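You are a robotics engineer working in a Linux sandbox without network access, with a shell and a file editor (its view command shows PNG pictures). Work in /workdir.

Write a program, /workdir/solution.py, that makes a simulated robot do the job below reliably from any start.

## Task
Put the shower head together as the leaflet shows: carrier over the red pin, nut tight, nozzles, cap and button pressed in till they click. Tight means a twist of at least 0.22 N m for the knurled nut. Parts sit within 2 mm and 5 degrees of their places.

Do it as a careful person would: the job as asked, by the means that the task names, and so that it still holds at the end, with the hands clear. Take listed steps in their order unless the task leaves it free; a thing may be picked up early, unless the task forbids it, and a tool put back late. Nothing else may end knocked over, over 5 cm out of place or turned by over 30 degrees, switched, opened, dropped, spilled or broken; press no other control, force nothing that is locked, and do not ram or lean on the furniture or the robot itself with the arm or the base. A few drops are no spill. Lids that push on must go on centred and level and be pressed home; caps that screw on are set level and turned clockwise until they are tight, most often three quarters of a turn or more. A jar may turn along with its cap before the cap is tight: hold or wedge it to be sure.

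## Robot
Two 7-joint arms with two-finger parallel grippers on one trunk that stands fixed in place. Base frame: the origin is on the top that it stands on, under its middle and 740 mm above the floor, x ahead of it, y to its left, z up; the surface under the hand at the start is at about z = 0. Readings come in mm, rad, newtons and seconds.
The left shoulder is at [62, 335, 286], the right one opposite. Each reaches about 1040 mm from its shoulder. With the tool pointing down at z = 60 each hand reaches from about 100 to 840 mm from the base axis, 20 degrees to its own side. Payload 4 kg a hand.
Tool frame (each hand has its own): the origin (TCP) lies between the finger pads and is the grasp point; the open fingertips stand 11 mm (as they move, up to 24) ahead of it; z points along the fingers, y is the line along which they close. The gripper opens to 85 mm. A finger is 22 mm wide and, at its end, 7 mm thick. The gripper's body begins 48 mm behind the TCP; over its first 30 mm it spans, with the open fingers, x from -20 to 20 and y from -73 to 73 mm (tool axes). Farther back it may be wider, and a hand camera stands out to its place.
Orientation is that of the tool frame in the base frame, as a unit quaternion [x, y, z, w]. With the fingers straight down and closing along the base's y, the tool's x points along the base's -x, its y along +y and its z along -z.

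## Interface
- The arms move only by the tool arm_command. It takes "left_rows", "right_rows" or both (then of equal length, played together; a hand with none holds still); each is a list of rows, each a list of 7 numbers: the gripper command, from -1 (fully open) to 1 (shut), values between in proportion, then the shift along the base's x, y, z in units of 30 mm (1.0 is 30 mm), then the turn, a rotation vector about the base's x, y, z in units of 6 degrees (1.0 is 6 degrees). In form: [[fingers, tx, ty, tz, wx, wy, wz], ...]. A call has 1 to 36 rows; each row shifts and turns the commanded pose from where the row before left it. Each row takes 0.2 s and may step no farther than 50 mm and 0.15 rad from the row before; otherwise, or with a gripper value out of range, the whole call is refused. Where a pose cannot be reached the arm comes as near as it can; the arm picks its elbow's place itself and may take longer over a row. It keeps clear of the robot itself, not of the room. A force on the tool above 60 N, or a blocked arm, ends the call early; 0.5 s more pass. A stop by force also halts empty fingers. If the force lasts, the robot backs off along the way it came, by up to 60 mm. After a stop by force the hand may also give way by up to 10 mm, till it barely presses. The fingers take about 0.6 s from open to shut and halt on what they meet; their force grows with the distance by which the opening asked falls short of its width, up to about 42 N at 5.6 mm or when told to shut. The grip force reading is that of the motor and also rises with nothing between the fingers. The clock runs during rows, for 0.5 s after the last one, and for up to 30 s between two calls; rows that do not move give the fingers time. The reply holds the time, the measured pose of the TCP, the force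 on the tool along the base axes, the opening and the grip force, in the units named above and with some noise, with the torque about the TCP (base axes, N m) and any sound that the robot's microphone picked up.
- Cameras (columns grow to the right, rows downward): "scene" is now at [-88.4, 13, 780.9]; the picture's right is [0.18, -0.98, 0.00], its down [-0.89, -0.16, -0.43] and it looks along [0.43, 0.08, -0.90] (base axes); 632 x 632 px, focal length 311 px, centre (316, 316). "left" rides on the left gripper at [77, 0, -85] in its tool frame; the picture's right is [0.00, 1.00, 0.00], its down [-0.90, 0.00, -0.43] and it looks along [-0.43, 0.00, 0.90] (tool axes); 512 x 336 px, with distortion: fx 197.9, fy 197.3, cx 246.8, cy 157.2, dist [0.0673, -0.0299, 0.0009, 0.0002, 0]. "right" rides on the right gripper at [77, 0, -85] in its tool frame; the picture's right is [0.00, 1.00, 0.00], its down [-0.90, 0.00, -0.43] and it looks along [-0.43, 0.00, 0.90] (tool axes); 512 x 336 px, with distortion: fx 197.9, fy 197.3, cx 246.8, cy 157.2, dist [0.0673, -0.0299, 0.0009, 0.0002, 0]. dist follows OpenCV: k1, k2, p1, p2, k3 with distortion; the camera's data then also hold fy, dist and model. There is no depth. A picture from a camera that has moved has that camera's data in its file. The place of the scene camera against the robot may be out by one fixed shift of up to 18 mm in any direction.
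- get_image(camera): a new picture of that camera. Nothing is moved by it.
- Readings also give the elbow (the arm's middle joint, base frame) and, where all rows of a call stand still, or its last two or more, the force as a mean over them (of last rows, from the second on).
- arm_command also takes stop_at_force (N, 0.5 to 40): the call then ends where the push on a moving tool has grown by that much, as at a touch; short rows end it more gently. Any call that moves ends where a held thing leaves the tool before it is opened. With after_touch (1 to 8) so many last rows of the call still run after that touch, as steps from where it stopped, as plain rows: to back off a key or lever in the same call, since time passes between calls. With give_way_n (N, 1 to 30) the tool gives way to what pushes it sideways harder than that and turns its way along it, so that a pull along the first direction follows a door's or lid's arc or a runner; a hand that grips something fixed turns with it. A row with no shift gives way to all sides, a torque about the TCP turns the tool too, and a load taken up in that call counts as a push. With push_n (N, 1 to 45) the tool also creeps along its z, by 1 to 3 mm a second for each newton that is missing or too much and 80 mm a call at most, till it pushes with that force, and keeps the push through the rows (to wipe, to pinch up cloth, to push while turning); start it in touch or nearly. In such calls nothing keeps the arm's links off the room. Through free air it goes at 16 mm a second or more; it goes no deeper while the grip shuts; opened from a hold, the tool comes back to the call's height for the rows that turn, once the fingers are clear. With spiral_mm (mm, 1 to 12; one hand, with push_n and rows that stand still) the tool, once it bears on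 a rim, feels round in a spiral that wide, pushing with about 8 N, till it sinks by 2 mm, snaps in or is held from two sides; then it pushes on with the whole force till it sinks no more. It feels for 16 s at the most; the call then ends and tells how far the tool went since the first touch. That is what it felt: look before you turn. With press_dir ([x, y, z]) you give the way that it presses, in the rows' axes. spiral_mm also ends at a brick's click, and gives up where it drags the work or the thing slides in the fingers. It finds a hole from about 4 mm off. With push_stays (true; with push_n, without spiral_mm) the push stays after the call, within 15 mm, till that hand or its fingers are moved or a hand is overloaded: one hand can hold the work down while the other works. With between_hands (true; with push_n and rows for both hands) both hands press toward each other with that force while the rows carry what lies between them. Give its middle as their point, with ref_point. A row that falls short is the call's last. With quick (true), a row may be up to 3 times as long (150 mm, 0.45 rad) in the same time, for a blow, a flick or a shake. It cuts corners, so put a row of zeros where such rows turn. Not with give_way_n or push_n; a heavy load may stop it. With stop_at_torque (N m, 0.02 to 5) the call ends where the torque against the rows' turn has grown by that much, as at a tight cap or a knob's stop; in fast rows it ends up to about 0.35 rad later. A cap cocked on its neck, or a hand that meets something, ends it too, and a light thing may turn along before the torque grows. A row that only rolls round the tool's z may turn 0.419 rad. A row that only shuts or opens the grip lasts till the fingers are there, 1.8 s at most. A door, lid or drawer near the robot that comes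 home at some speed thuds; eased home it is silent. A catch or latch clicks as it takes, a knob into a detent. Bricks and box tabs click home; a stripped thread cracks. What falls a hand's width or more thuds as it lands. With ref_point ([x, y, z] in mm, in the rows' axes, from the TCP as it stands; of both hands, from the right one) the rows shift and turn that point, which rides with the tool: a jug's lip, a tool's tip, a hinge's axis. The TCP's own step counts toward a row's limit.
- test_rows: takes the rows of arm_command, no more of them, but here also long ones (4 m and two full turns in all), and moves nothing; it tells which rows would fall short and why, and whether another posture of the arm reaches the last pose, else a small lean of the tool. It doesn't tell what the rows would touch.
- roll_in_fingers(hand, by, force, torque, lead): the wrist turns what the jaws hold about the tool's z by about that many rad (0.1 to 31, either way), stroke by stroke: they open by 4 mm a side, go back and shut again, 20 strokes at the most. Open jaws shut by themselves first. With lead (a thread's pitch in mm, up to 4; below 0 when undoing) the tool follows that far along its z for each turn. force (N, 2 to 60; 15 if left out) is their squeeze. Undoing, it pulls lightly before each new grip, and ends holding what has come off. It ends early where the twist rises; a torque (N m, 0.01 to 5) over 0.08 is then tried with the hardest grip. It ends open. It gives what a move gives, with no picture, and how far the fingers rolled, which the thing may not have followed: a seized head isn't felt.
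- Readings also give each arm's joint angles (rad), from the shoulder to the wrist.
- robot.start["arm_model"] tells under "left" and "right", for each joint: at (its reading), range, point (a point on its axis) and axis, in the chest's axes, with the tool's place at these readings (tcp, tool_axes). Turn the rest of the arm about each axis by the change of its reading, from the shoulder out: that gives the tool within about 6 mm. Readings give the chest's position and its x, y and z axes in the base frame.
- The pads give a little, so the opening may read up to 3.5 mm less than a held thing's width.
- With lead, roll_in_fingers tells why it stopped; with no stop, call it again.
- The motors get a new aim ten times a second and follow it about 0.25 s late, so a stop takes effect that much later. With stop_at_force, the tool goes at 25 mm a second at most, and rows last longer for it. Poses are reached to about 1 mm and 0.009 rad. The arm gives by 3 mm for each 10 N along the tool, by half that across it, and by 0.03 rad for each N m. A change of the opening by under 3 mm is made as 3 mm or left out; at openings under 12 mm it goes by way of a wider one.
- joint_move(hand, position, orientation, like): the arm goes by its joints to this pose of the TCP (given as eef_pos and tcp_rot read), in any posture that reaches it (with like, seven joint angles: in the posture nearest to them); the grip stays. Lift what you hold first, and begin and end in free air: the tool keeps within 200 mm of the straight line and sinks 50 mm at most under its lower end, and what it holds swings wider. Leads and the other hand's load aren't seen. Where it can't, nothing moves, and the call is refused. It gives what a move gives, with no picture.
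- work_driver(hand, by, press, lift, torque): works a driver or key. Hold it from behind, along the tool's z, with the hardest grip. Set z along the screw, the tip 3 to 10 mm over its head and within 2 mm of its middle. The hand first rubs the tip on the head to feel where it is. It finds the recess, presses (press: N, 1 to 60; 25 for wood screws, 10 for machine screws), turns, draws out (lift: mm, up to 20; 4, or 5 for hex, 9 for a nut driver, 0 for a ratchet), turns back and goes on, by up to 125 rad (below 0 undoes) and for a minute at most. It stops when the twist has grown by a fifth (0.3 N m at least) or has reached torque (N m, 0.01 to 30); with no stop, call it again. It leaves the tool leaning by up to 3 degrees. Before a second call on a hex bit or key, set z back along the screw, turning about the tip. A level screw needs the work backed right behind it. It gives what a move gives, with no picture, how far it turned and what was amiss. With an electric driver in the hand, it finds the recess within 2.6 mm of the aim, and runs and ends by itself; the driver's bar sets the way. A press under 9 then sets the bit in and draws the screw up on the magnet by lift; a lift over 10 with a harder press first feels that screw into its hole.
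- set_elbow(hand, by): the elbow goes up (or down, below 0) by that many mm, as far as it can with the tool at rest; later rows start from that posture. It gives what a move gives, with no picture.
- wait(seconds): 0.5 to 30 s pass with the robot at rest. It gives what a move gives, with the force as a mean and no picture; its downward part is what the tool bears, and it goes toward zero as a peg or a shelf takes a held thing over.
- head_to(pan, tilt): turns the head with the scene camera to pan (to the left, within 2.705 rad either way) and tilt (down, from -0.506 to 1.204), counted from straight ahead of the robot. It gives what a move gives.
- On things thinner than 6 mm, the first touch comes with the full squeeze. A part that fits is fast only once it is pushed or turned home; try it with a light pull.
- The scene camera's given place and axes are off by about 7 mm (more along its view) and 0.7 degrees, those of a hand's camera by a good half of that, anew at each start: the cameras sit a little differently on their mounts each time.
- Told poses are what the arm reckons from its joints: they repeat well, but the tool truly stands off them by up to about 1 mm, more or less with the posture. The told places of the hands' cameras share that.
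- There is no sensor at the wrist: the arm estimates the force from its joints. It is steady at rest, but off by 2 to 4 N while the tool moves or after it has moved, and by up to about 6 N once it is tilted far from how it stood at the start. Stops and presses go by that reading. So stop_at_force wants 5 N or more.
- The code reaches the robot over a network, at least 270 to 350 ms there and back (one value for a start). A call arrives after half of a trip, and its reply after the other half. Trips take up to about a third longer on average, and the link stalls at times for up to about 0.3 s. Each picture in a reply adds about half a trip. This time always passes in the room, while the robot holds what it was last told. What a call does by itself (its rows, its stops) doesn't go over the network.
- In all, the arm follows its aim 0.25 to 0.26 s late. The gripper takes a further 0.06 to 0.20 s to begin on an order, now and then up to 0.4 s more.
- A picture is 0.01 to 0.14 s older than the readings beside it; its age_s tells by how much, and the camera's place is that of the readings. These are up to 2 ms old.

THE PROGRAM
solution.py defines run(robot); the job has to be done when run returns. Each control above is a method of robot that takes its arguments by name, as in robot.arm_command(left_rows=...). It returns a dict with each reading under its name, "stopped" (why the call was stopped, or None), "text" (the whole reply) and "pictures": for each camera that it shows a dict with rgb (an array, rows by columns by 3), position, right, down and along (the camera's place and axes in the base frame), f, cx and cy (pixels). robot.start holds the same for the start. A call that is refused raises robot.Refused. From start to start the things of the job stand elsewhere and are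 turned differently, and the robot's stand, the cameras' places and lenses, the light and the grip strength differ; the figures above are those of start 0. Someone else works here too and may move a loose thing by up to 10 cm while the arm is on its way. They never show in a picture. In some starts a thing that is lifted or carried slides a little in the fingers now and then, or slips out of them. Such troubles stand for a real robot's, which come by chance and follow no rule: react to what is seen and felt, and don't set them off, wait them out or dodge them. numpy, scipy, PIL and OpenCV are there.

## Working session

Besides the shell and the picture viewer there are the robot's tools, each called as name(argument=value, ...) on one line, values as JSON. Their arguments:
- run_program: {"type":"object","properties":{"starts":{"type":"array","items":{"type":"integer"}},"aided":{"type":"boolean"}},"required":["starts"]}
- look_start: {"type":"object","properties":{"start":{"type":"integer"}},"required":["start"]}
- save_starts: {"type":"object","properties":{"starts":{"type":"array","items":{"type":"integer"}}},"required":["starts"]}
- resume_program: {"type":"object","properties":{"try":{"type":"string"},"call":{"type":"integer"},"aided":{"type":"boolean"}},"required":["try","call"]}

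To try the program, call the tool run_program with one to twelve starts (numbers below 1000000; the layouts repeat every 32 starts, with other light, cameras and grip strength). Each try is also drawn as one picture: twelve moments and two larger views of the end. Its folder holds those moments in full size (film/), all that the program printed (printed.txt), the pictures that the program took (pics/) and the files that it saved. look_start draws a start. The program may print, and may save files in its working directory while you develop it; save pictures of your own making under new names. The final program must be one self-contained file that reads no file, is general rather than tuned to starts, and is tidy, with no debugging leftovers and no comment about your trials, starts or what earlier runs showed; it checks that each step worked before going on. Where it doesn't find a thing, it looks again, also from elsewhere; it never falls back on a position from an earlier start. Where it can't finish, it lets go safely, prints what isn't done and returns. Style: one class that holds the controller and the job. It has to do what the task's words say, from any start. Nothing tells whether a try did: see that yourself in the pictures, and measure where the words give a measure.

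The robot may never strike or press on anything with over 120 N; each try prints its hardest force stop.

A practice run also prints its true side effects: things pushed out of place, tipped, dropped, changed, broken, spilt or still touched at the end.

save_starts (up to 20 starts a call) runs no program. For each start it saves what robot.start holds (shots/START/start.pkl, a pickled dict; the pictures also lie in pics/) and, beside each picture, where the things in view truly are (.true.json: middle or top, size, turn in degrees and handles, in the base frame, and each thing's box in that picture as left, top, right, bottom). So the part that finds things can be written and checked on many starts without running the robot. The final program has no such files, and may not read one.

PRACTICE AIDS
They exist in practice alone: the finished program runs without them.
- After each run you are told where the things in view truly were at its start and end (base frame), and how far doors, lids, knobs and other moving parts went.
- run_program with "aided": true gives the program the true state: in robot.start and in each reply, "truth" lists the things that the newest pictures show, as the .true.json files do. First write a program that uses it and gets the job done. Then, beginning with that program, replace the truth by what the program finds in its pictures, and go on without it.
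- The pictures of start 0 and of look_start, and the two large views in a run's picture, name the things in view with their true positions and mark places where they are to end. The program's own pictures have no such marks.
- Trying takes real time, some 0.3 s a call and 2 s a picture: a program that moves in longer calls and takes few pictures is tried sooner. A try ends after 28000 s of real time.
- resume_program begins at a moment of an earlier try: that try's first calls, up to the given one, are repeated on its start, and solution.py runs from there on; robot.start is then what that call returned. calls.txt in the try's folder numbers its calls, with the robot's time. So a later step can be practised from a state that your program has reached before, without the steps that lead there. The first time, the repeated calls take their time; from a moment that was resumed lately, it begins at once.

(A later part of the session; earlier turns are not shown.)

```bash
cd /workdir && cat src/b_vision.py
```

```text
# ---------------------------------------------------------------------------------- vision

View = namedtuple('View', 'camera lens rgb labels')
# What is known round a part that has fallen: obstacles, its middle when fitted, wrong guesses.
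Setting = namedtuple('Setting', 'blocks seat misjudged')
Thing = namedtuple('Thing', 'name pose score inspected', defaults=(False,))


def project(view, points):
    """Pixel positions of points in the base frame; those behind the camera land far outside."""
    local = (points - view.camera[:3, 3]) @ view.camera[:3, :3]
    depth = np.maximum(local[..., 2], 1e-3)
    x, y = local[..., 0] / depth, local[..., 1] / depth
    fx, fy, cx, cy, k1, k2, p1, p2, k3 = view.lens
    r2 = np.minimum(x * x + y * y, 3.0)
    gain = 1 + r2 * (k1 + r2 * (k2 + r2 * k3)) + 2 * (p1 * y + p2 * x).clip(-0.01, 0.01)
    return np.stack([cx + fx * (x * gain + p2 * r2), cy + fy * (y * gain + p1 * r2)], -1)


def make_view(picture, mount):
    """A picture with its camera's mount corrected and each pixel's nearest colour."""
    camera = pose(picture['position'])
    camera[:3, :3] = np.transpose([picture['right'], picture['down'], picture['along']])
    lens = (picture['f'], picture.get('fy', picture['f']), picture['cx'], picture['cy'],
            *picture.get('dist', [0.0] * 5))
    rgb = np.asarray(picture['rgb'], np.float32)
    logs = np.log(cv2.GaussianBlur(cv2.resize(rgb, None, fx=2, fy=2), (0, 0), 0.9) + 8)
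    shades = np.dstack([logs[..., 1] - logs[..., 0], logs[..., 1] - logs[..., 2], logs.mean(2)])
    greenish = shades[(shades[..., 0] > 0.08) & (shades[..., 1] > 0.1) & (logs[..., 1] > 4)]
    if len(greenish):
        shades -= np.median(greenish[::7], axis=0)
    gaps = [np.square(shades - np.float32(colour)) @ np.float32([1, 1, 0.03])
            for colour in COLOURS.values()]
    return View(camera @ nudge(mount), lens, rgb / 255, np.argmin(gaps, axis=0).astype(np.uint8))


def hide_fingers(view, tool, opening):
    sections = finger_sections(opening)
    for side, pair in product((-1, 1), zip(sections, sections[1:])):
        corners = np.vstack([lattice((-half, half), (side * inner, side * outer), z)
                             for z, half, inner, outer in pair])
        pixels = (2 * project(view, transform(tool, corners)) + 0.5).clip(-9999, 9999)
        hull = cv2.convexHull(pixels.round().astype(np.int32))
        cv2.fillConvexPoly(view.labels, hull, HIDDEN)
        cv2.polylines(view.labels, [hull], True, HIDDEN, 9)


def labels_at(view, points):
    column, row = np.moveaxis((2 * project(view, points) + 1).clip(-1, 9999).astype(int), -1, 0)
    rows, columns = view.labels.shape
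    inside = (row > 5) & (row < rows - 6) & (column > 5) & (column < columns - 6)
    return np.where(inside, view.labels[row * inside, column * inside], HIDDEN)


def shows(labels, colours, unseen=0.0):
    """1 where a label is one of the colours, 0 where it is another, unseen where it is hidden."""
    return np.float32([name in colours.split() for name in COLOURS] + [unseen])[labels]


def colour_share(view, name, frame, colours):
    """How much of what the camera sees of a part's top shows one of the colours."""
    inner, outer, z = PARTS[name].band
    labels = labels_at(view, transform(frame, loop((inner + 2 * outer) / 3, z)))
    return shows(labels, colours).sum() / max(np.sum(labels != HIDDEN), 1)


def rgb_at(view, pixels):
    pixels = pixels.astype(np.float32)
    return cv2.remap(view.rgb, pixels[..., 0], pixels[..., 1], cv2.INTER_LINEAR,
                     borderMode=cv2.BORDER_REPLICATE)


def ground_map(view, centre, reach, z, cell):
    """The labels on a level square, and the points they belong to."""
    steps = np.arange(-reach, reach + cell, cell)
    points = lattice(centre[0] + steps, centre[1] + steps, z).reshape(len(steps), len(steps), 3)
    return labels_at(view, points), points


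def band_mean(image, inner, outer, cell):
    """For each cell, the image's mean between two radii round it."""
    steps = np.arange(-int(outer / cell) - 1, int(outer / cell) + 2) * cell
    radius = np.hypot(*np.meshgrid(steps, steps))
    kernel = (np.minimum(radius - inner, outer - radius) / cell + 0.5).clip(0, 1)
    return cv2.filter2D(image, -1, np.float32(kernel / kernel.sum()))


def detect_discs(view, centre, reach, cell=2.0):
    """The ring, the carrier and the spray face, each as a band of its colour."""
    things = []
    for name, base in [('ring', REST_HEIGHT), *product(DISCS, [0])]:
        part = PARTS[name]
        inner, outer, z = part.band
        labels, points = ground_map(view, centre, reach + 80, base + z, cell)
        score = band_mean(shows(labels, part.colour, 0.3), inner, outer, cell) * (
            band_mean(shows(labels, TABLE, 0.5), outer + 8, outer + 16, cell) / 0.7).clip(0, 1) ** 2
        place = points.reshape(-1, 3)[score.argmax()]
        if score.max() > 0.4 and norm(place[:2] - centre[:2]) < reach:
            things.append(Thing(name, pose((*place[:2], base)), float(score.max())))
    return list({thing.name: thing for thing in sorted(things, key=lambda thing: thing.score)}.values())


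def name_blob(labels, width, pixel):
    """Which small part a blob is, by its colours and its width; blur narrows a dark one."""
    for name, least in (('limiter', 0.25), ('jet nozzle', 0.25), ('button', 0.2), ('filter', 0.5)):
        if shows(labels, PARTS[name].colour).mean() > least and width < 34:
            return name
    if shows(labels, 'white').mean() > 0.35 and width < 29:
        return 'rain nozzle'
    dark = shows(labels, 'black grey').mean() > 0.8
    return 'nut' if dark and width + 2.5 * pixel > 32 else 'cap'


def detect_small_parts(view, centre, reach, cell=1.5):
    """The small parts, each as an island in the table's colour."""
    labels, points = ground_map(view, centre, reach + 40, 9, cell)
    count, islands, boxes, _ = cv2.connectedComponentsWithStats(np.uint8(1 - shows(labels, TABLE)))
    things = []
    for index in range(1, count):
        if boxes[index, 2:4].max() * cell > 70 or boxes[index, 4] * cell ** 2 < 110:
            continue
        area, colours = points[islands == index], labels[islands == index]
        sight = area.mean(0) - view.camera[:3, 3]
        frame = pose(yaw=np.degrees(np.arctan2(sight[1], sight[0])))
        local = area @ frame[:3, :3]
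        place = transform(frame, (local.min(0) + local.max(0)) / 2) * (1, 1, 0)
        pixel = norm(sight) / view.lens[0]
        width = np.ptp(local[:, 1]) + cell - pixel
        fill = len(area) * cell ** 2 / np.prod(np.ptp(local[:, :2], axis=0) + cell)
        if norm(place[:2] - centre[:2]) < reach and 8 < width < 48 and HIDDEN not in colours:
            things.append(Thing(name_blob(colours, width, pixel), pose(place), float(fill)))
    return things


def detect_parts(view, centre, reach, blocks):
    """The parts that lie within reach of centre, clear of the fixed things."""
    discs = detect_discs(view, centre, reach)
    small = [thing for thing in detect_small_parts(view, centre, reach)
             if all(distance(thing.pose, disc.pose) > 66 for disc in discs)]
    return [thing for thing in discs + small if clearance(thing.pose[None, :3, 3], blocks) > 0]


def match_pattern(view, pattern, guess, reach, turn):
    """The pose near the guess at which the pattern's colours fit best, and the share that fits."""
    total = sum(weight for _, _, weight in pattern)
    for count in (9, 5, 5):
        shifts = lattice(*(np.linspace(-r, r, 2 * count + 1) for r in reach), 0)
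        trials = []
        for yaw in np.linspace(-turn, turn, max(7, int(turn / 3) + 1)):
            scores = sum(weight * shows(labels_at(view, transform(
                guess, shifts[:, None] + transform(pose(yaw=yaw), points))), colours, 0.4).mean(1)
                for points, colours, weight in pattern)
            trials.append((scores.max() / total, yaw, shifts[scores.argmax()]))
        score, yaw, shift = max(trials, key=lambda trial: trial[0])
        guess, reach, turn = guess @ pose(shift, yaw), np.divide(reach, count - 2), min(turn / 2, 6)
    return guess, score


def detect_body(view, centre, reach):
    """The body's pose within reach of centre, and the share of its pattern that fits."""
    labels, points = ground_map(view, centre, reach + 150, 15, 4.0)
    score = (band_mean(shows(labels, 'blue'), 75, 105, 4.0)
             * band_mean(shows(labels, METAL), 0, 55, 4.0)
             * band_mean(shows(labels, TABLE, 0.5), 120, 150, 4.0))
    guess = pose((*points.reshape(-1, 3)[score.argmax(), :2], 0))
    return match_pattern(view, body_pattern(), guess, (40, 40), 180)


def outline_points(view, outline, frame, hubs=()):
    """An outline's points and normals in its own frame, and which of them the camera sees."""
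    eye = transform(inv(frame), view.camera[:3, 3])
    near = ((eye[:2] - outline[:, :2]) * outline[:, 2:4]).sum(1) > 0
    points = np.column_stack([outline[:, :2], np.where(near, outline[:, 4], outline[:, 5])])
    seen = labels_at(view, transform(frame, points)) != HIDDEN
    for radius, z in hubs:
        crossing = points + (eye - points) * ((z - points[:, 2:]) / (eye[2] - points[:, 2:]))
        seen &= (points[:, 2] >= z) | (norm(crossing[:, :2], axis=1) > radius)
    return points, np.column_stack([outline[:, 2:4], np.zeros(len(outline))]), seen


def find_edges(view, outline, frame, hubs, reach):
    """For the outline's visible points, the picture's edges within reach pixels across it."""
    points, normals, seen = outline_points(view, outline, frame, hubs)
    pixels = project(view, transform(frame, points))
    along = project(view, transform(frame, points + 0.1 * np.cross((0, 0, 1), normals))) - pixels
    along /= norm(along, axis=1, keepdims=True) + 1e-9
    across = along[:, ::-1] * (-1, 1)
    offsets = np.arange(-reach - 1, reach + 1.01, 0.25)
    line = pixels[:, None] + offsets[:, None] * across[:, None]
    profile = sum(rgb_at(view, line + step * along[:, None]) for step in (-1, 0, 1)) / 3
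    slope = 4 * gaussian_filter1d(profile, 2.0, axis=1, order=1)
    sign = outline[:, 6:]
    strength = np.where(sign == 0, norm(slope, axis=2) / np.sqrt(3), sign * slope.mean(2))
    before, middle, after = strength[:, 3:-5], strength[:, 4:-4], strength[:, 5:-3]
    peaks = middle * ((middle >= before) & (middle > after))
    best = np.arange(len(points)), np.argmax(peaks * np.exp(-(offsets[4:-4] / reach) ** 2), 1)
    curve = np.minimum(before[best] - 2 * middle[best] + after[best], -1e-9)
    offset = offsets[4:-4][best[1]] + 0.125 * ((before[best] - after[best]) / curve).clip(-1, 1)
    good = seen & (peaks[best] > 0.012)
    return points[good], (pixels + offset[:, None] * across)[good], across[good], seen.sum()


def fit_edges(scene, outline, hubs, spread, reaches):
    """The numbers for which scene(numbers), a list of (view, pose), puts the outline on edges.

    spread is how far each number may be from 0. Also gives the share of the outline that fits.
    """
    def misses(numbers, edges):
        return np.concatenate([((project(view, transform(frame, points)) - pixels) * across).sum(1)
                               for (view, frame), (points, pixels, across, _)
                               in zip(scene(numbers * spread), edges)])

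    scaled = np.zeros(len(spread))
    for reach in reaches:
        edges = [find_edges(view, outline, frame, hubs, reach)
                 for view, frame in scene(scaled * spread)]
        scaled = least_squares(lambda x: np.append(misses(x, edges), 0.2 * x), scaled,
                               loss='cauchy', f_scale=reach / 5).x
    visible = max(sum(edge[3] for edge in edges), len(outline) / 4)
    return scaled * spread, np.sum(np.abs(misses(scaled, edges)) < 0.8) / visible


def fit_pose(view, outline, frame, spread, hubs=(), reaches=(4, 2.5, 1.5)):
    """Refines a pose along and about its own axes, each by about its spread."""
    change, quality = fit_edges(lambda numbers: [(view, frame @ nudge(numbers))],
                                outline, hubs, np.array(spread, float), reaches)
    return frame @ nudge(change), quality


def contrast(view, outline, frame, hubs):
    """The mean difference in colour across an outline."""
    points, normals, seen = outline_points(view, outline, frame, hubs)
    outer, inner = rgb_at(view, project(view, transform(frame, [points + normals, points - normals])))
    return np.sum(norm(outer - inner, axis=1) * seen) / max(seen.sum(), 1)


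def locate(view, name, guess):
    """The exact pose of a part that lies flat near the guess, and the share of outline that fits."""
    part = PARTS[name]
    frame, quality = fit_pose(view, part.rim, guess, (5, 5, 0, 0, 0, 0))
    if len(part.holes):
        frame = max((frame @ pose(yaw=yaw) for yaw in range(120)),
                    key=lambda trial: contrast(view, part.holes, trial, part.hubs))
        frame, quality = fit_pose(view, np.vstack([part.rim, part.holes]), frame,
                                  (2, 2, 0, 0, 0, 3), part.hubs, (2.5, 1.5))
    if name == 'carrier':
        frame = max((frame @ pose(yaw=yaw) for yaw in (0, 120, 240)),
                    key=lambda trial: contrast(view, PIN_HOLE, trial, part.hubs))
    return frame, quality


RAYS = np.array([polar(1, angle)[:2] for angle in range(0, 360, 15)], np.float32)


def hulls(name, lies):
    """For each lie, which is a row of a part's middle and its axis, the points round the middle."""
    axes = lies[:, 3:]
    across = np.cross(axes, (0.6, 0.8, 0.03))
    across /= norm(across, axis=1, keepdims=True)
    return hull_points(name) @ np.stack([across, np.cross(axes, across), axes], 1)


def contours(view, name, lies):
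    """For each lie, the part's silhouette and the rim of its nearer end: pixels and normals."""
    centres, axes = lies[:, :3], lies[:, 3:]
    middle = project(view, centres)[:, None]
    pixels = np.float32(project(view, centres[:, None] + hulls(name, lies)) - middle)
    radii = ((pixels @ RAYS.T).max(1)[:, None] / (RAYS @ RAYS.T).clip(0.01)).min(2)
    count = np.sum(hull_points(name)[:, 2] == hull_points(name)[0, 2])
    top_nearer = np.sum(axes * (view.camera[:3, 3] - centres), axis=1) > 0
    rim = np.where(top_nearer[:, None, None], pixels[:, -count:], pixels[:, :count])
    along = np.roll(rim, 1, axis=1) - np.roll(rim, -1, axis=1)
    normals = along[..., ::-1] * (-1, 1) / (norm(along, axis=2, keepdims=True) + 1e-6)
    return (middle + radii[..., None] * RAYS, RAYS), (middle + rim, normals)


def sample(image, contour, offset):
    """An image's values at a distance outside a contour."""
    pixels, normals = contour
    return cv2.remap(image, np.float32(pixels + offset * normals), None, cv2.INTER_LINEAR)


def edge_on(rgb, contour, width, strong):
    """From 0 to 1, how strong an edge there is at each point of a contour, and how exact."""
    steps = np.diff([sample(rgb, contour, offset) for offset in (-width, 0, width)], axis=0)
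    aside = norm(steps[0] - steps[1], axis=2) / (norm(steps, axis=3).sum(0) + 1e-3)
    strength = np.tanh(norm(steps.sum(0), axis=2) / strong)
    return strength, strength * (1 - 0.75 * aside)


def lie_fit(views, name, lies, blur):
    """How well the pictures show a part in each lie, by its colour and its edges."""
    fits, weights, width = 0, 0, 0.8 + blur
    for view in views:
        outline, rim = contours(view, name, lies)
        scale = view.lens[0] / norm(lies[:, None, :3] - view.camera[:3, 3], axis=2, keepdims=True)
        layers = np.dstack([shows(view.labels, PARTS[name].colour), shows(view.labels, TABLE),
                            view.labels != HIDDEN])
        layers = cv2.resize(layers, None, fx=0.5, fy=0.5, interpolation=cv2.INTER_AREA)
        layers, rgb = (cv2.GaussianBlur(image, (0, 0), blur) for image in (layers, view.rgb))
        core, inside, outside = (sample(layers, outline, offset) for offset in (
            -(3 if name == 'ring' else 4.5) * scale, -width, width))
        seen = inside[..., 2] * outside[..., 2]
        own = ((core[..., 0] * seen).sum(1) / (0.6 * seen.sum(1) + 1e-6)).clip(0, 1)
        strength, exact = edge_on(rgb, outline, width, 0.15)
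        fit = (0.35 + 0.25 * exact + 0.3 * edge_on(rgb, rim, width, 0.07)[1].mean(1, keepdims=True)
               + 0.3 * (outside - inside)[..., 1] - 0.5 * outside[..., 0] * (1 - 0.7 * strength))
        fits += own * np.mean(fit * seen, axis=1)
        weights += seen.mean(1)
    return fits / np.maximum(weights, 1.5)


def doubt(name, lies, setting):
    """What speaks against each lie: it has proved wrong, is sunk in an obstacle or in mid-air."""
    part, centres = PARTS[name], lies[:, :3]
    against = sum(0.1 * (norm(centres - middle_of(thing), axis=1) < 7)
                  * (np.abs(lies[:, 3:] @ thing.pose[:3, 2]) > 0.9) for thing in setting.misjudged)
    if name in DISCS:
        return against
    core = (centres[:, None] + 0.6 * hulls(name, lies)[:, ::3]).reshape(-1, 3)
    room = np.minimum(gaps(core, setting.blocks).min(0), core[:, 2]).reshape(len(lies), -1).min(1)
    astray = norm(centres - setting.seat, axis=1) > 10
    return against + 0.05 * np.maximum(-1 - room, room - 0.5 * part.radius - 4).clip(0) * astray


def settle(name, lies, blocks, tilt):
    """Makes lies rest at a tilt on what is under them; without a tilt, keeps discs face up."""
    if tilt is not None:
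        lies[:, 3:5] *= np.sin(np.radians(tilt)) / (norm(lies[:, 3:5], axis=1)[:, None] + 1e-9)
        lies[:, 5] = np.cos(np.radians(tilt))
        lies[:, 2] = (0 if name in DISCS else floor_under(lies[:, :3], blocks)) - underside(
            name, lying(name, (0, 0, 0), 0, tilt))
    elif name in DISCS:
        lies[lies[:, 5] < 0.5 * norm(lies[:, 3:], axis=1), 5] = 4
    lies[:, 3:] /= norm(lies[:, 3:], axis=1, keepdims=True)


def best_lie(views, name, centre, reach, setting, tilt):
    """The pose within reach of centre that fits best, resting at a tilt or free, and its fit."""
    random, radius = np.random.default_rng(0), PARTS[name].radius
    count = int(1500 + reach ** 2 * (1.5 if tilt is None else 0.5))
    lies = np.hstack([centre + random.uniform(-reach, reach, (count, 3)),
                      random.normal(size=(count, 3))])
    lies[:, 2] = (random.uniform(3, 80, count) if name in DISCS else
                  random.uniform(0, radius + 10, count) + floor_under(lies[:, :3], setting.blocks))
    for spread in (4, 4, 3, 3, 2, 2, 1.5, 1.5, 1, 0.7, 0.5, 0.3):
        settle(name, lies, setting.blocks, tilt)
        fits = lie_fit(views, name, lies, max(0.7 * spread, 0.6))
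        order = np.argsort(-fits)[:600]
        lies, fits = lies[order], fits[order] - doubt(name, lies[order], setting)
        lies = lies[np.argsort(-fits)]
        _, distinct = np.unique(np.round(lies[:, :3] / (2 * spread)), axis=0, return_index=True)
        best = lies[np.sort(distinct)[:32]]
        fresh = np.repeat(best, 640 // len(best), 0)
        fresh += spread * random.normal(size=fresh.shape) / np.repeat([1, radius], 3)
        fresh[::4, 3:] = random.normal(size=fresh[::4, 3:].shape)
        lies = np.vstack([best, fresh])
    x, y, z = best[0, 3:]
    yaw, tilt = np.degrees([np.arctan2(-y, -x), np.arccos(z)])
    return lying(name, best[0, :3], yaw, tilt), fits.max()


def find_lie(views, name, centre, reach, setting):
    """A part that may lie in any way within reach of centre: its likeliest pose, and its fit."""
    free, free_fit = best_lie(views, name, centre, reach, setting, None)
    resting, resting_fit = max((best_lie(views, name, centre, reach, setting, tilt)
                                for tilt in LIES.get(name, (0, 90))), key=lambda lie: lie[1])
    if resting_fit > free_fit - (0.12 if underside(name, free) < 4 else 0.04):
        return resting, resting_fit
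    return free, free_fit


def marking(view, name, frame):
    """How uneven the upper end of a standing part looks where its top bears marks."""
    spots = np.array([polar(radius, angle, PARTS[name].height) for angle in range(0, 360, 5)
                      for radius in np.linspace(*MARKS[name][:2], 8)])
    shade = np.log(rgb_at(view, project(view, transform(frame, spots[None])))[0].mean(1) + 0.03)
    return np.std(shade - spots @ np.linalg.lstsq(spots, shade, rcond=None)[0])


def fit_held(view, name, tool, hold):
    """The pose in the tool frame of a held ring, carrier or spray face, and the share that fits."""
    part = PARTS[name]
    pads = pose((0, 0, fingertip(part.width) - 3))
    if name == 'ring':
        trials = [pads @ nudge((0, 0, 0, *turn)) @ inv(pads) @ hold
                  for turn in product(range(-12, 13, 2), repeat=3)]
        wall = transform(tool, [transform(trial, loop(RING_WALL, 3)) for trial in trials])
        hold = trials[shows(labels_at(view, wall), part.colour, 0.5).mean(1).argmax()]

    def moved(numbers):
        return pads @ nudge(numbers) @ inv(pads) @ hold

    spread = (3, 1, 2, 3, 3, 3) if name == 'ring' else (2, 0.5, 1, 1, 2, 2)
    numbers, quality = fit_edges(lambda numbers: [(view, tool @ moved(numbers))],
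                                 np.vstack([part.rim, *part.holes]), part.hubs,
                                 np.array(spread, float), (4, 2.5, 1.5))
    return (moved(numbers) if name == 'ring' or np.abs(numbers).max() > 1.5 else hold), quality
```

```bash
cd /workdir && cat src/c_plan.py && sed -n 1,330p src/d_job.py
```

```text
# ---------------------------------------------------------------------------------- steps and grips

# place: where the part's underside ends, on the body or on the carrier; yaws: how it may be
# turned there; entry: how far above its place it can first meet a rim; clicks: a push fit
Step = namedtuple('Step', 'name place yaws entry clicks on_carrier', defaults=(False, False))
ANY_YAW = range(0, 360, 15)


def nozzle_step(name, pocket):
    angle = np.degrees(np.arctan2(pocket[1], pocket[0]))
    return Step(name, (*pocket[:2], 3), (angle - 90, angle + 90), 5.8, True, True)


STEPS = [Step('filter', (*INLET, 16), (0, 180), 9.5),
         Step('limiter', (*INLET, 31), (0, 180), 5),
         Step('ring', (0, 0, 40), ANY_YAW, 6),
         Step('carrier', (0, 0, 46), (0,), 27),
         *(nozzle_step('rain nozzle', pocket) for pocket in RAIN_POCKETS),
         *(nozzle_step('jet nozzle', pocket) for pocket in JET_POCKETS),
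         Step('spray face', (0, 0, -6), (0, 120, 240), 17, on_carrier=True),
         Step('nut', (0, 0, 68), ANY_YAW, 5),
         Step('cap', (0, 0, 73.7), ANY_YAW, 6.2, True),
         Step('button', (*BUTTON_HOLE, 32.4), ANY_YAW, 5.4, True)]

# The nut is tight at NUT_TORQUE (N m); if it gets there within LEAST_NUT_TURN (rad), it binds.
THREAD_PITCH, NUT_TORQUE, LEAST_NUT_TURN = 1.25, 0.35, 10.0
HOVER = 135.0
TILTS = (0, 8, -8, 15, -15, 22, -22, 30, -30, 38, 46, 54, 61, 68)
# The tilts at which a part can be set down, each with a penalty for the work that is then left.
RESTS = {0: 0, 15: 25, -15: 25, 80: 100, -80: 100, 90: 105, -90: 105, 180: 200}

# hold: the part's pose in the tool frame; final: good for setting the part in its place
Grip = namedtuple('Grip', 'tool opening hold final')


def hover_over(tool):
    """The tool lifted, and drawn back along its fingers till it passes over everything."""
    tool = raised(tool, 25)
    return tool @ pose((0, 0, -np.clip((HOVER - tool[2, 3]) / -tool[2, 2], 0, 175)))


def viewpoint(tool):
    """Where the hand looks at a part from: with the camera straight over it, if it is upright."""
    return hover_over(tool) @ pose((0 if tilt_of(tool @ DOWN) > 1 else -60, 0, 0))


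def stands(thing):
    """Whether a part is upright on the table, or the ring flat on its rest."""
    heights = (0, REST_HEIGHT) if thing.name == 'ring' else (0,)
    return any(np.allclose(thing.pose[2], (0, 0, 1, z), atol=0.01) for z in heights)


def slant_of(hold):
    """By how much a held part leans in the plane of the finger pads."""
    return np.degrees(np.arctan2(hold[0, 2], -hold[2, 2]))


def rests_for(name, hold, tilts=(-31, 62)):
    """The ways to set a held part down that keep the tool's tilt within the given range."""
    if name in DISCS:
        return {0: 0}
    return {tilt: penalty for tilt, penalty in RESTS.items()
            if tilts[0] < (slant_of(hold) + tilt + 180) % 360 - 180 < tilts[1]}


def grips_for(thing, tilts, shifts):
    """Grips on a part, each with a penalty, for some tilts of the tool and shifts off the middle.

    A leaning finger holds the part near its lower corner.
    """
    name, part, base, centre = thing.name, PARTS[thing.name], thing.pose, middle_of(thing)
    least, usual, greatest = part.grip
    on_side, upset = 40 < tilt_of(base) < 140, tilt_of(base) > 40
    if upset:
        along_axis = np.degrees(np.arctan2(-base[0, 1], base[1, 1]))
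        base = pose((*centre[:2], underside(name, base)), along_axis)
        least = usual = 2.5
        greatest = part.radius + 1.5 if on_side else greatest
    walls = (-RING_WALL, RING_WALL) if name == 'ring' else (0,)
    for tilt, yaw, shift, wall in product(tilts, ANY_YAW, shifts, walls):
        corner = FINGER_HALF_WIDTH * np.clip(tilt / 45, -1, 1)
        overhang = (FINGER_HALF_WIDTH - abs(corner)) * np.sin(np.radians(abs(tilt)))
        skew = abs((yaw + 90) % 180 - 90) if on_side else 0
        width = np.hypot(part.width, part.height) if skew else part.width
        lowest = least if tilt else usual
        for height in np.arange(lowest, greatest + 0.1, 1.5 if greatest - lowest < 5 else 3):
            if on_side and skew < 80 and height > part.radius - 2:
                break
            tool = (base @ pose(polar(shift, yaw, height + overhang), yaw, tilt) @ DOWN
                    @ pose((corner, wall, -fingertip(part.width))))
            hold = inv(tool) @ thing.pose
            if not len(part.holes):
                hold = (pose(transform(inv(tool), centre)) @ DOWN
                        @ lying(name, (0, 0, 0), 0, -slant_of(hold)))
            final = name == 'ring' or stands(thing) and not tilt and not shift
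            penalty = 5 * (height - lowest) + 2 * skew + (
                min(rests_for(name, hold).values(), default=300) + abs(tilt) / 4 if upset
                else abs(tilt) + 28 * bool(tilt))
            yield penalty, Grip(tool, width + 13, hold, final)
            yield penalty + 12, Grip(tool, width + 6, hold, final)


# ---------------------------------------------------------------------------------- the job

class ShowerHeadJob:
    """Controls the robot and does the job. A step that goes wrong raises RuntimeError."""

    def __init__(self, robot):
        self.robot = robot
        self.state = robot.start
        self.hand = 'left'
        self.aim = {}
        self.opening = dict.fromkeys(SHOULDERS, FULL_OPENING)
        self.mount = {camera: np.zeros(6) for camera in ('scene', *SHOULDERS)}
        self.body = {}
        self.carrier = pose((0, 0, COLLAR_TOP))
        self.fixtures = []
        self.ring_rest = []
        self.things = []
        self.fitted = []
        self.remaining = list(STEPS)
        self.upset = {}
        self.held = None
        self.hold = None
        self.clicked = False
        self.popped = 0
        self.marks = {}
        self.misjudged = []

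    # ------------------------------------------------------------------------------ motion

    def call(self, control, **arguments):
        before = self.tool()
        self.state = getattr(self.robot, control)(**arguments)
        heard = ' '.join(line for line in self.state['text'].splitlines()
                         if line.startswith('heard'))
        self.clicked |= 'snap' in heard or 'click' in heard
        self.popped += heard.count('pop')
        if self.held and (self.reading('gripper_width') < PARTS[self.held].width / 3
                          or 'left the tool' in (self.state['stopped'] or '')):
            self.upset[self.held] = ((0.25 * before + 0.75 * self.tool()) @ self.hold)[:3, 3]
            self.held, self.aim[self.hand] = None, self.tool()
            raise RuntimeError('it slipped out of the fingers')

    def reading(self, name):
        return self.state[f'{self.hand}_{name}']

    def tool(self):
        frame = pose(self.reading('eef_pos'))
        frame[:3, :3] = Rotation.from_quat(self.reading('tcp_rot')).as_matrix()
        return frame

    def is_at(self, target):
        return not self.state['stopped'] and norm(self.tool()[:3, 3] - target[:3, 3]) < 3

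    def play(self, steps, **options):
        """Runs rows, each a shift and a rotation vector, with the working hand."""
        fingers = max(1 - 2 * self.opening[self.hand] / FULL_OPENING, -1)
        rows = [[fingers, *(np.divide(step, (30, 30, 30, 6, 6, 6)).tolist())] for step in steps]
        self.call('arm_command', **{f'{self.hand}_rows': rows}, **options)

    def move(self, target, stride=35, **options):
        """Goes straight to a pose; tells whether the tool got there."""
        aim = self.aim[self.hand]
        way, turn = target[:3, 3] - aim[:3, 3], turn_between(aim, target)
        count = int(np.clip(np.ceil(max(norm(way) / stride, norm(turn) / 7)), 1, 36))
        self.play([np.append(way, turn) / count] * count, **options)
        short = self.state['stopped'] or 'out of reach' in self.state['text']
        self.aim[self.hand] = self.tool() if short else target
        return not short and self.is_at(target)

    def lift(self, height, **options):
        return self.move(raised(self.aim[self.hand], height), **options)

    def push(self, force, **options):
        self.play([np.zeros(6)] * (2 if options else 8), push_n=force, **options)
        self.aim[self.hand] = self.tool()

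    def swing(self, target, angles):
        """One joint move; tells whether the robot took it on."""
        try:
            self.call('joint_move', hand=self.hand, position=target[:3, 3].tolist(),
                      orientation=Rotation.from_matrix(target[:3, :3]).as_quat().tolist(),
                      like=angles.tolist())
        except self.robot.Refused:
            return False
        self.aim[self.hand] = target if self.is_at(target) else self.tool()
        return True

    def travel(self, target):
        """Goes by the joints to a pose, in an arc over the work; tells whether it got there."""
        goal, points = posture(self.hand, target), hand_points(self.opening[self.hand])
        if goal is None:
            return False
        if self.held:
            points = np.vstack([points, transform(self.hold, outer_points(self.held))])
        blocks = [LOOSE_PARTS, *self.fixtures]
        blocks += [block(body, 0, 0, 90, radius=75) for body in self.body.values()]
        for _ in range(4):
            start = np.array(self.reading('joint angles'))
            rise = rise_between(self.hand, start, goal, points, blocks)
            if not rise and self.swing(target, goal):
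                return self.is_at(target)
            top = summit(start, goal, max(rise, 0.12))
            if not self.swing(tool_at(self.hand, top), top) or self.state['stopped']:
                break
        return False

    def set_fingers(self, opening):
        if opening != self.opening[self.hand]:
            self.opening[self.hand] = opening
            self.play([np.zeros(6)])

    def rise(self):
        """Lifts the tool straight out of the work, then back to the height for travel."""
        if self.tool()[2, 3] < HOVER - 5:
            hover = hover_over(self.aim[self.hand])
            self.lift(25, stride=9)
            if hover[2, 3] > self.aim[self.hand][2, 3] + 1:
                self.move(hover)

    def park(self):
        """Takes the working hand up and aside; tells whether it got there."""
        self.rise()
        high = pose((500, SHOULDERS[self.hand][1], 600), tilt=40) @ DOWN
        if norm(self.tool()[:3, 3] - high[:3, 3]) < 10 or self.travel(high):
            return True
        self.lift(200)
        return self.travel(high)

    def use(self, hand):
        if hand != self.hand and not self.park():
            raise RuntimeError(f'the {self.hand} arm cannot get out of the way')
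        self.hand = hand

    # ------------------------------------------------------------------------------ looking

    def look(self, camera=None):
        camera = camera or self.hand
        picture = self.robot.get_image(camera=camera)['pictures'][camera]
        view = make_view(picture, self.mount[camera])
        if camera == self.hand:
            hide_fingers(view, self.tool(), self.reading('gripper_width'))
        return view

    def look_at(self, spot, offsets, back):
        """Pictures of a spot by a hand's camera, from places that far beside it and back from it."""
        points, blocks = hand_points(FULL_OPENING), self.obstacles()
        hands = sorted(SHOULDERS, key=lambda hand: hand != self.hand)
        for tilt, turn, hand in product((0, 20, 40, 55), (0, 45, -45, 90, -90, 140, -140), hands):
            frame = pose((*spot[:2], 0), heading(hand, spot) + turn)
            tools = [hover_over(frame @ pose((-x, y, 0), 0, tilt) @ DOWN @ pose((0, 0, -back)))
                     for x, y in offsets]
            tools = [tool for tool in tools if pose_cost(hand, [tool], points, blocks) < 40]
            if len(tools) > len(offsets) / 2:
                self.use(hand)
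                self.set_fingers(FULL_OPENING)
                return [self.look() for tool in tools if self.travel(tool)]
        return []

    def look_across(self, spot):
        """Up to two pictures of a spot from low down, which show a part's profile."""
        points, blocks, views = hand_points(FULL_OPENING), self.obstacles(), []
        for turn in (0, 75, -75, 140, -140):
            tool = pose(spot, heading(self.hand, spot) + turn, 40) @ DOWN @ pose((0, 0, -100))
            way = [tool, raised(tool, 25), hover_over(tool)]
            if (len(views) < 2 and pose_cost(self.hand, way, points, blocks) < 12
                    and self.travel(way[2]) and self.move(tool)):
                views.append(self.look())
            self.rise()
        return views

    def take_stock(self, view, centre=None, reach=None):
        """Brings the list of loose parts up to date with a picture; gives those seen in it."""
        if centre is None:
            centre, reach = view.camera[:3, 3], 1.15 * view.camera[2, 3]
        seen = detect_parts(view, centre, reach, self.fixtures + ROBOT_BLOCKS)

        def outdated(thing):
            part = PARTS[thing.name]
            spots = transform(thing.pose, loop(part.radius * 0.9, part.band[2]))
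            gone = (shows(labels_at(view, spots), TABLE).mean() > 0.9
                    and norm(thing.pose[:2, 3] - centre[:2]) < reach - 25)
            return gone or any(distance(thing.pose, other.pose) < 22
                               or thing.name == other.name and 'nozzle' not in thing.name
                               and thing.name != 'cap' for other in seen)

        self.things = [thing for thing in self.things if not outdated(thing)] + seen
        return seen

    def survey(self):
        """Finds the body, calibrates the cameras on it, then finds the leaflet and the parts."""
        for self.hand in SHOULDERS:
            self.aim[self.hand] = self.tool()
            self.lift(max(380 - self.tool()[2, 3], 0))
        for self.hand in SHOULDERS:
            self.park()
        scene, rough = self.find_body()
        views = [self.calibrate('right', rough), self.calibrate('left', self.body['right'])]
        body = self.body['left']
        error = body[:3, 3] - detect_body(scene, body[:3, 3], 80)[0][:3, 3]
        self.mount['scene'][:3] = error @ scene.camera[:3, :3]
        scene = scene._replace(camera=scene.camera @ nudge(self.mount['scene']))
        leaflet, _ = match_pattern(scene, leaflet_pattern(), body @ pose((265, 0, 0)), (70, 250), 18)
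        self.fixtures = body_blocks(body) + leaflet_blocks(leaflet)
        self.take_stock(scene, body[:3, 3], 650)
        for view in views:
            self.take_stock(view)

    def find_body(self):
        for pan in (None, 0.0, 0.6, -0.6):
            if pan is not None:
                self.call('head_to', pan=pan, tilt=1.0)
            scene = self.look('scene')
            body, fit = detect_body(scene, (500, 0), 500)
            if fit > 0.6:
                return scene, body
        raise RuntimeError('the body was not found')

    def calibrate(self, hand, rough):
        """Measures a hand camera's mount and the body's pose from views all round the body."""
        self.use(hand)
        self.set_fingers(FULL_OPENING)
        centre, ahead = rough[:3, 3], heading(hand, rough[:3, 3])
        views, guesses = [], []
        for turn, back, side, z in ((0, 35, 0, 215), (-130, 40, 0, 125), (-65, 10, 30, 150),
                                    (0, 45, 0, 115), (65, 10, -30, 150), (130, 40, 0, 125)):
            if self.travel(pose(centre, ahead + turn) @ pose((-back, side, z)) @ DOWN):
                views.append(self.look())
                guesses.append(detect_body(views[-1], centre, 60))
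                centre = max(guesses, key=lambda guess: guess[1])[0][:3, 3]
        if len(views) < 4:
            raise RuntimeError(f'the {hand} hand cannot look at the body')
        body = max(guesses, key=lambda guess: guess[1])[0]
        body[:3, 3] = np.median([guess[0][:3, 3] for guess in guesses], axis=0)

        def scene(numbers):
            frame = body @ pose((*numbers[6:8], 0), numbers[8])
            return [(view._replace(camera=view.camera @ nudge(numbers)), frame) for view in views]

        numbers, quality = fit_edges(scene, BODY_OUTLINE, [(70, 40)],
                                     np.array([8, 8, 8, 1, 1, 1, 8, 8, 3.0]),
                                     (10, 7, 5, 3, 2, 1.5))
        if quality < 0.5:
            raise RuntimeError(f'the {hand} camera cannot be calibrated on the body')
        self.mount[hand] = numbers[:6]
        view, self.body[hand] = scene(numbers)[0]
        return view

    def known(self, name):
        return [thing for thing in self.things if thing.name == name]

    def forget(self, thing):
        self.things = [other for other in self.things if other is not thing]

    def note(self, thing):
        """Enters a part in the list, instead of what was thought to lie in its place."""
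        self.things = [other for other in self.things
                       if norm(middle_of(other) - middle_of(thing)) > 12] + [thing]
        return thing

    def find(self, name):
        """A loose part of that name. Where one is missing, looks for it from further places."""
        wanted = sum(step.name == name for step in self.remaining) if name in self.upset else 1
        if len(self.known(name)) < wanted:
            for _ in self.search(name):
                if len(self.known(name)) >= wanted:
                    break
        if not self.known(name):
            raise RuntimeError(f'no {name} was found')
        return max(self.known(name),
                   key=lambda thing: thing.score - distance(thing.pose, self.tool()) / 2000)

    def search(self, name):
        """Looks for a part in one place after another, and yields after each."""
        body = self.body[self.hand]
        likely = [transform(body, (x, 0, 20)) for x in (0, 140)]

        def scan(spot):
            for view in self.look_at(spot, [(30, 0)], 280):
                self.take_stock(view)

        if name in self.upset:
            yield scan(self.upset[name])
            yield self.inspect(name, [self.upset[name], *likely], 105)
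        self.park()
        yield self.take_stock(self.look('scene'), body[:3, 3], 650)
        for y, x in product((-250, 0, 250, -450, 450), (80, -120)):
            yield scan(transform(body, (x, y, 0)))
        yield self.inspect(name, [*likely, *map(middle_of, self.things)], 105)

    def inspect(self, name, spots, reach, before=None):
        """Finds how a part lies near one of the spots, on the table or on other things."""
        self.forget(before)
        others = self.fitted + [other for other in self.things if other.name in (name, *DISCS)]
        seat = Thing(name, self.seat(self.hand, self.remaining[0]), 0)
        setting = Setting(sum(map(part_blocks, others), self.fixtures), middle_of(seat),
                          self.misjudged)
        thing = Thing(name, None, 0.42, reach < 50)
        for index, spot in enumerate(spots):
            if thing.score < 0.8 and all(norm((spot - other)[:2]) > 40 for other in spots[:index]):
                views = self.look_at(spot, [(77, 0), (30, 90), (-40, 0), (30, -90)], 60)
                frame, fit = find_lie(views, name, spot, reach, setting) if views else (None, 0)
                thing = thing._replace(pose=frame, score=fit) if fit > thing.score else thing
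        if thing.pose is None:
            return None
        if thing.inspected and name not in DISCS:
            views += self.look_across(middle_of(thing))
            thing = thing._replace(pose=find_lie(views, name, middle_of(thing), 10, setting)[0])
        axis = thing.pose[:3, 2]
        if before is not None and max(abs(axis[2]), abs(before.pose[2, 2])) < 0.3:
            thing = turned_over(thing) if axis @ before.pose[:3, 2] < 0 else thing
        elif not PARTS[name].profile and axis[2] < 0:
            thing = turned_over(thing)
        return self.note(thing._replace(score=thing.score + 2))

    # ------------------------------------------------------------------------------ planning

    def obstacles(self, but=None):
        things = [thing for thing in self.things + self.fitted if thing is not but]
        ring_rest = [] if but is not None and but.name == 'ring' else self.ring_rest
        return sum(map(part_blocks, things), self.fixtures + ROBOT_BLOCKS + ring_rest)

    def seat(self, hand, step, yaw=0):
        carrier = self.carrier if step.on_carrier else pose()
        return self.body[hand] @ carrier @ pose(step.place, yaw)

    def plan_seat(self, hand, step, hold):
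        """The cost and the pose of the handiest way to set a held part in its place."""
        body = self.body[hand]
        blocks = self.fixtures[len(body_blocks(body)):] + ROBOT_BLOCKS
        if step.name == 'ring':
```

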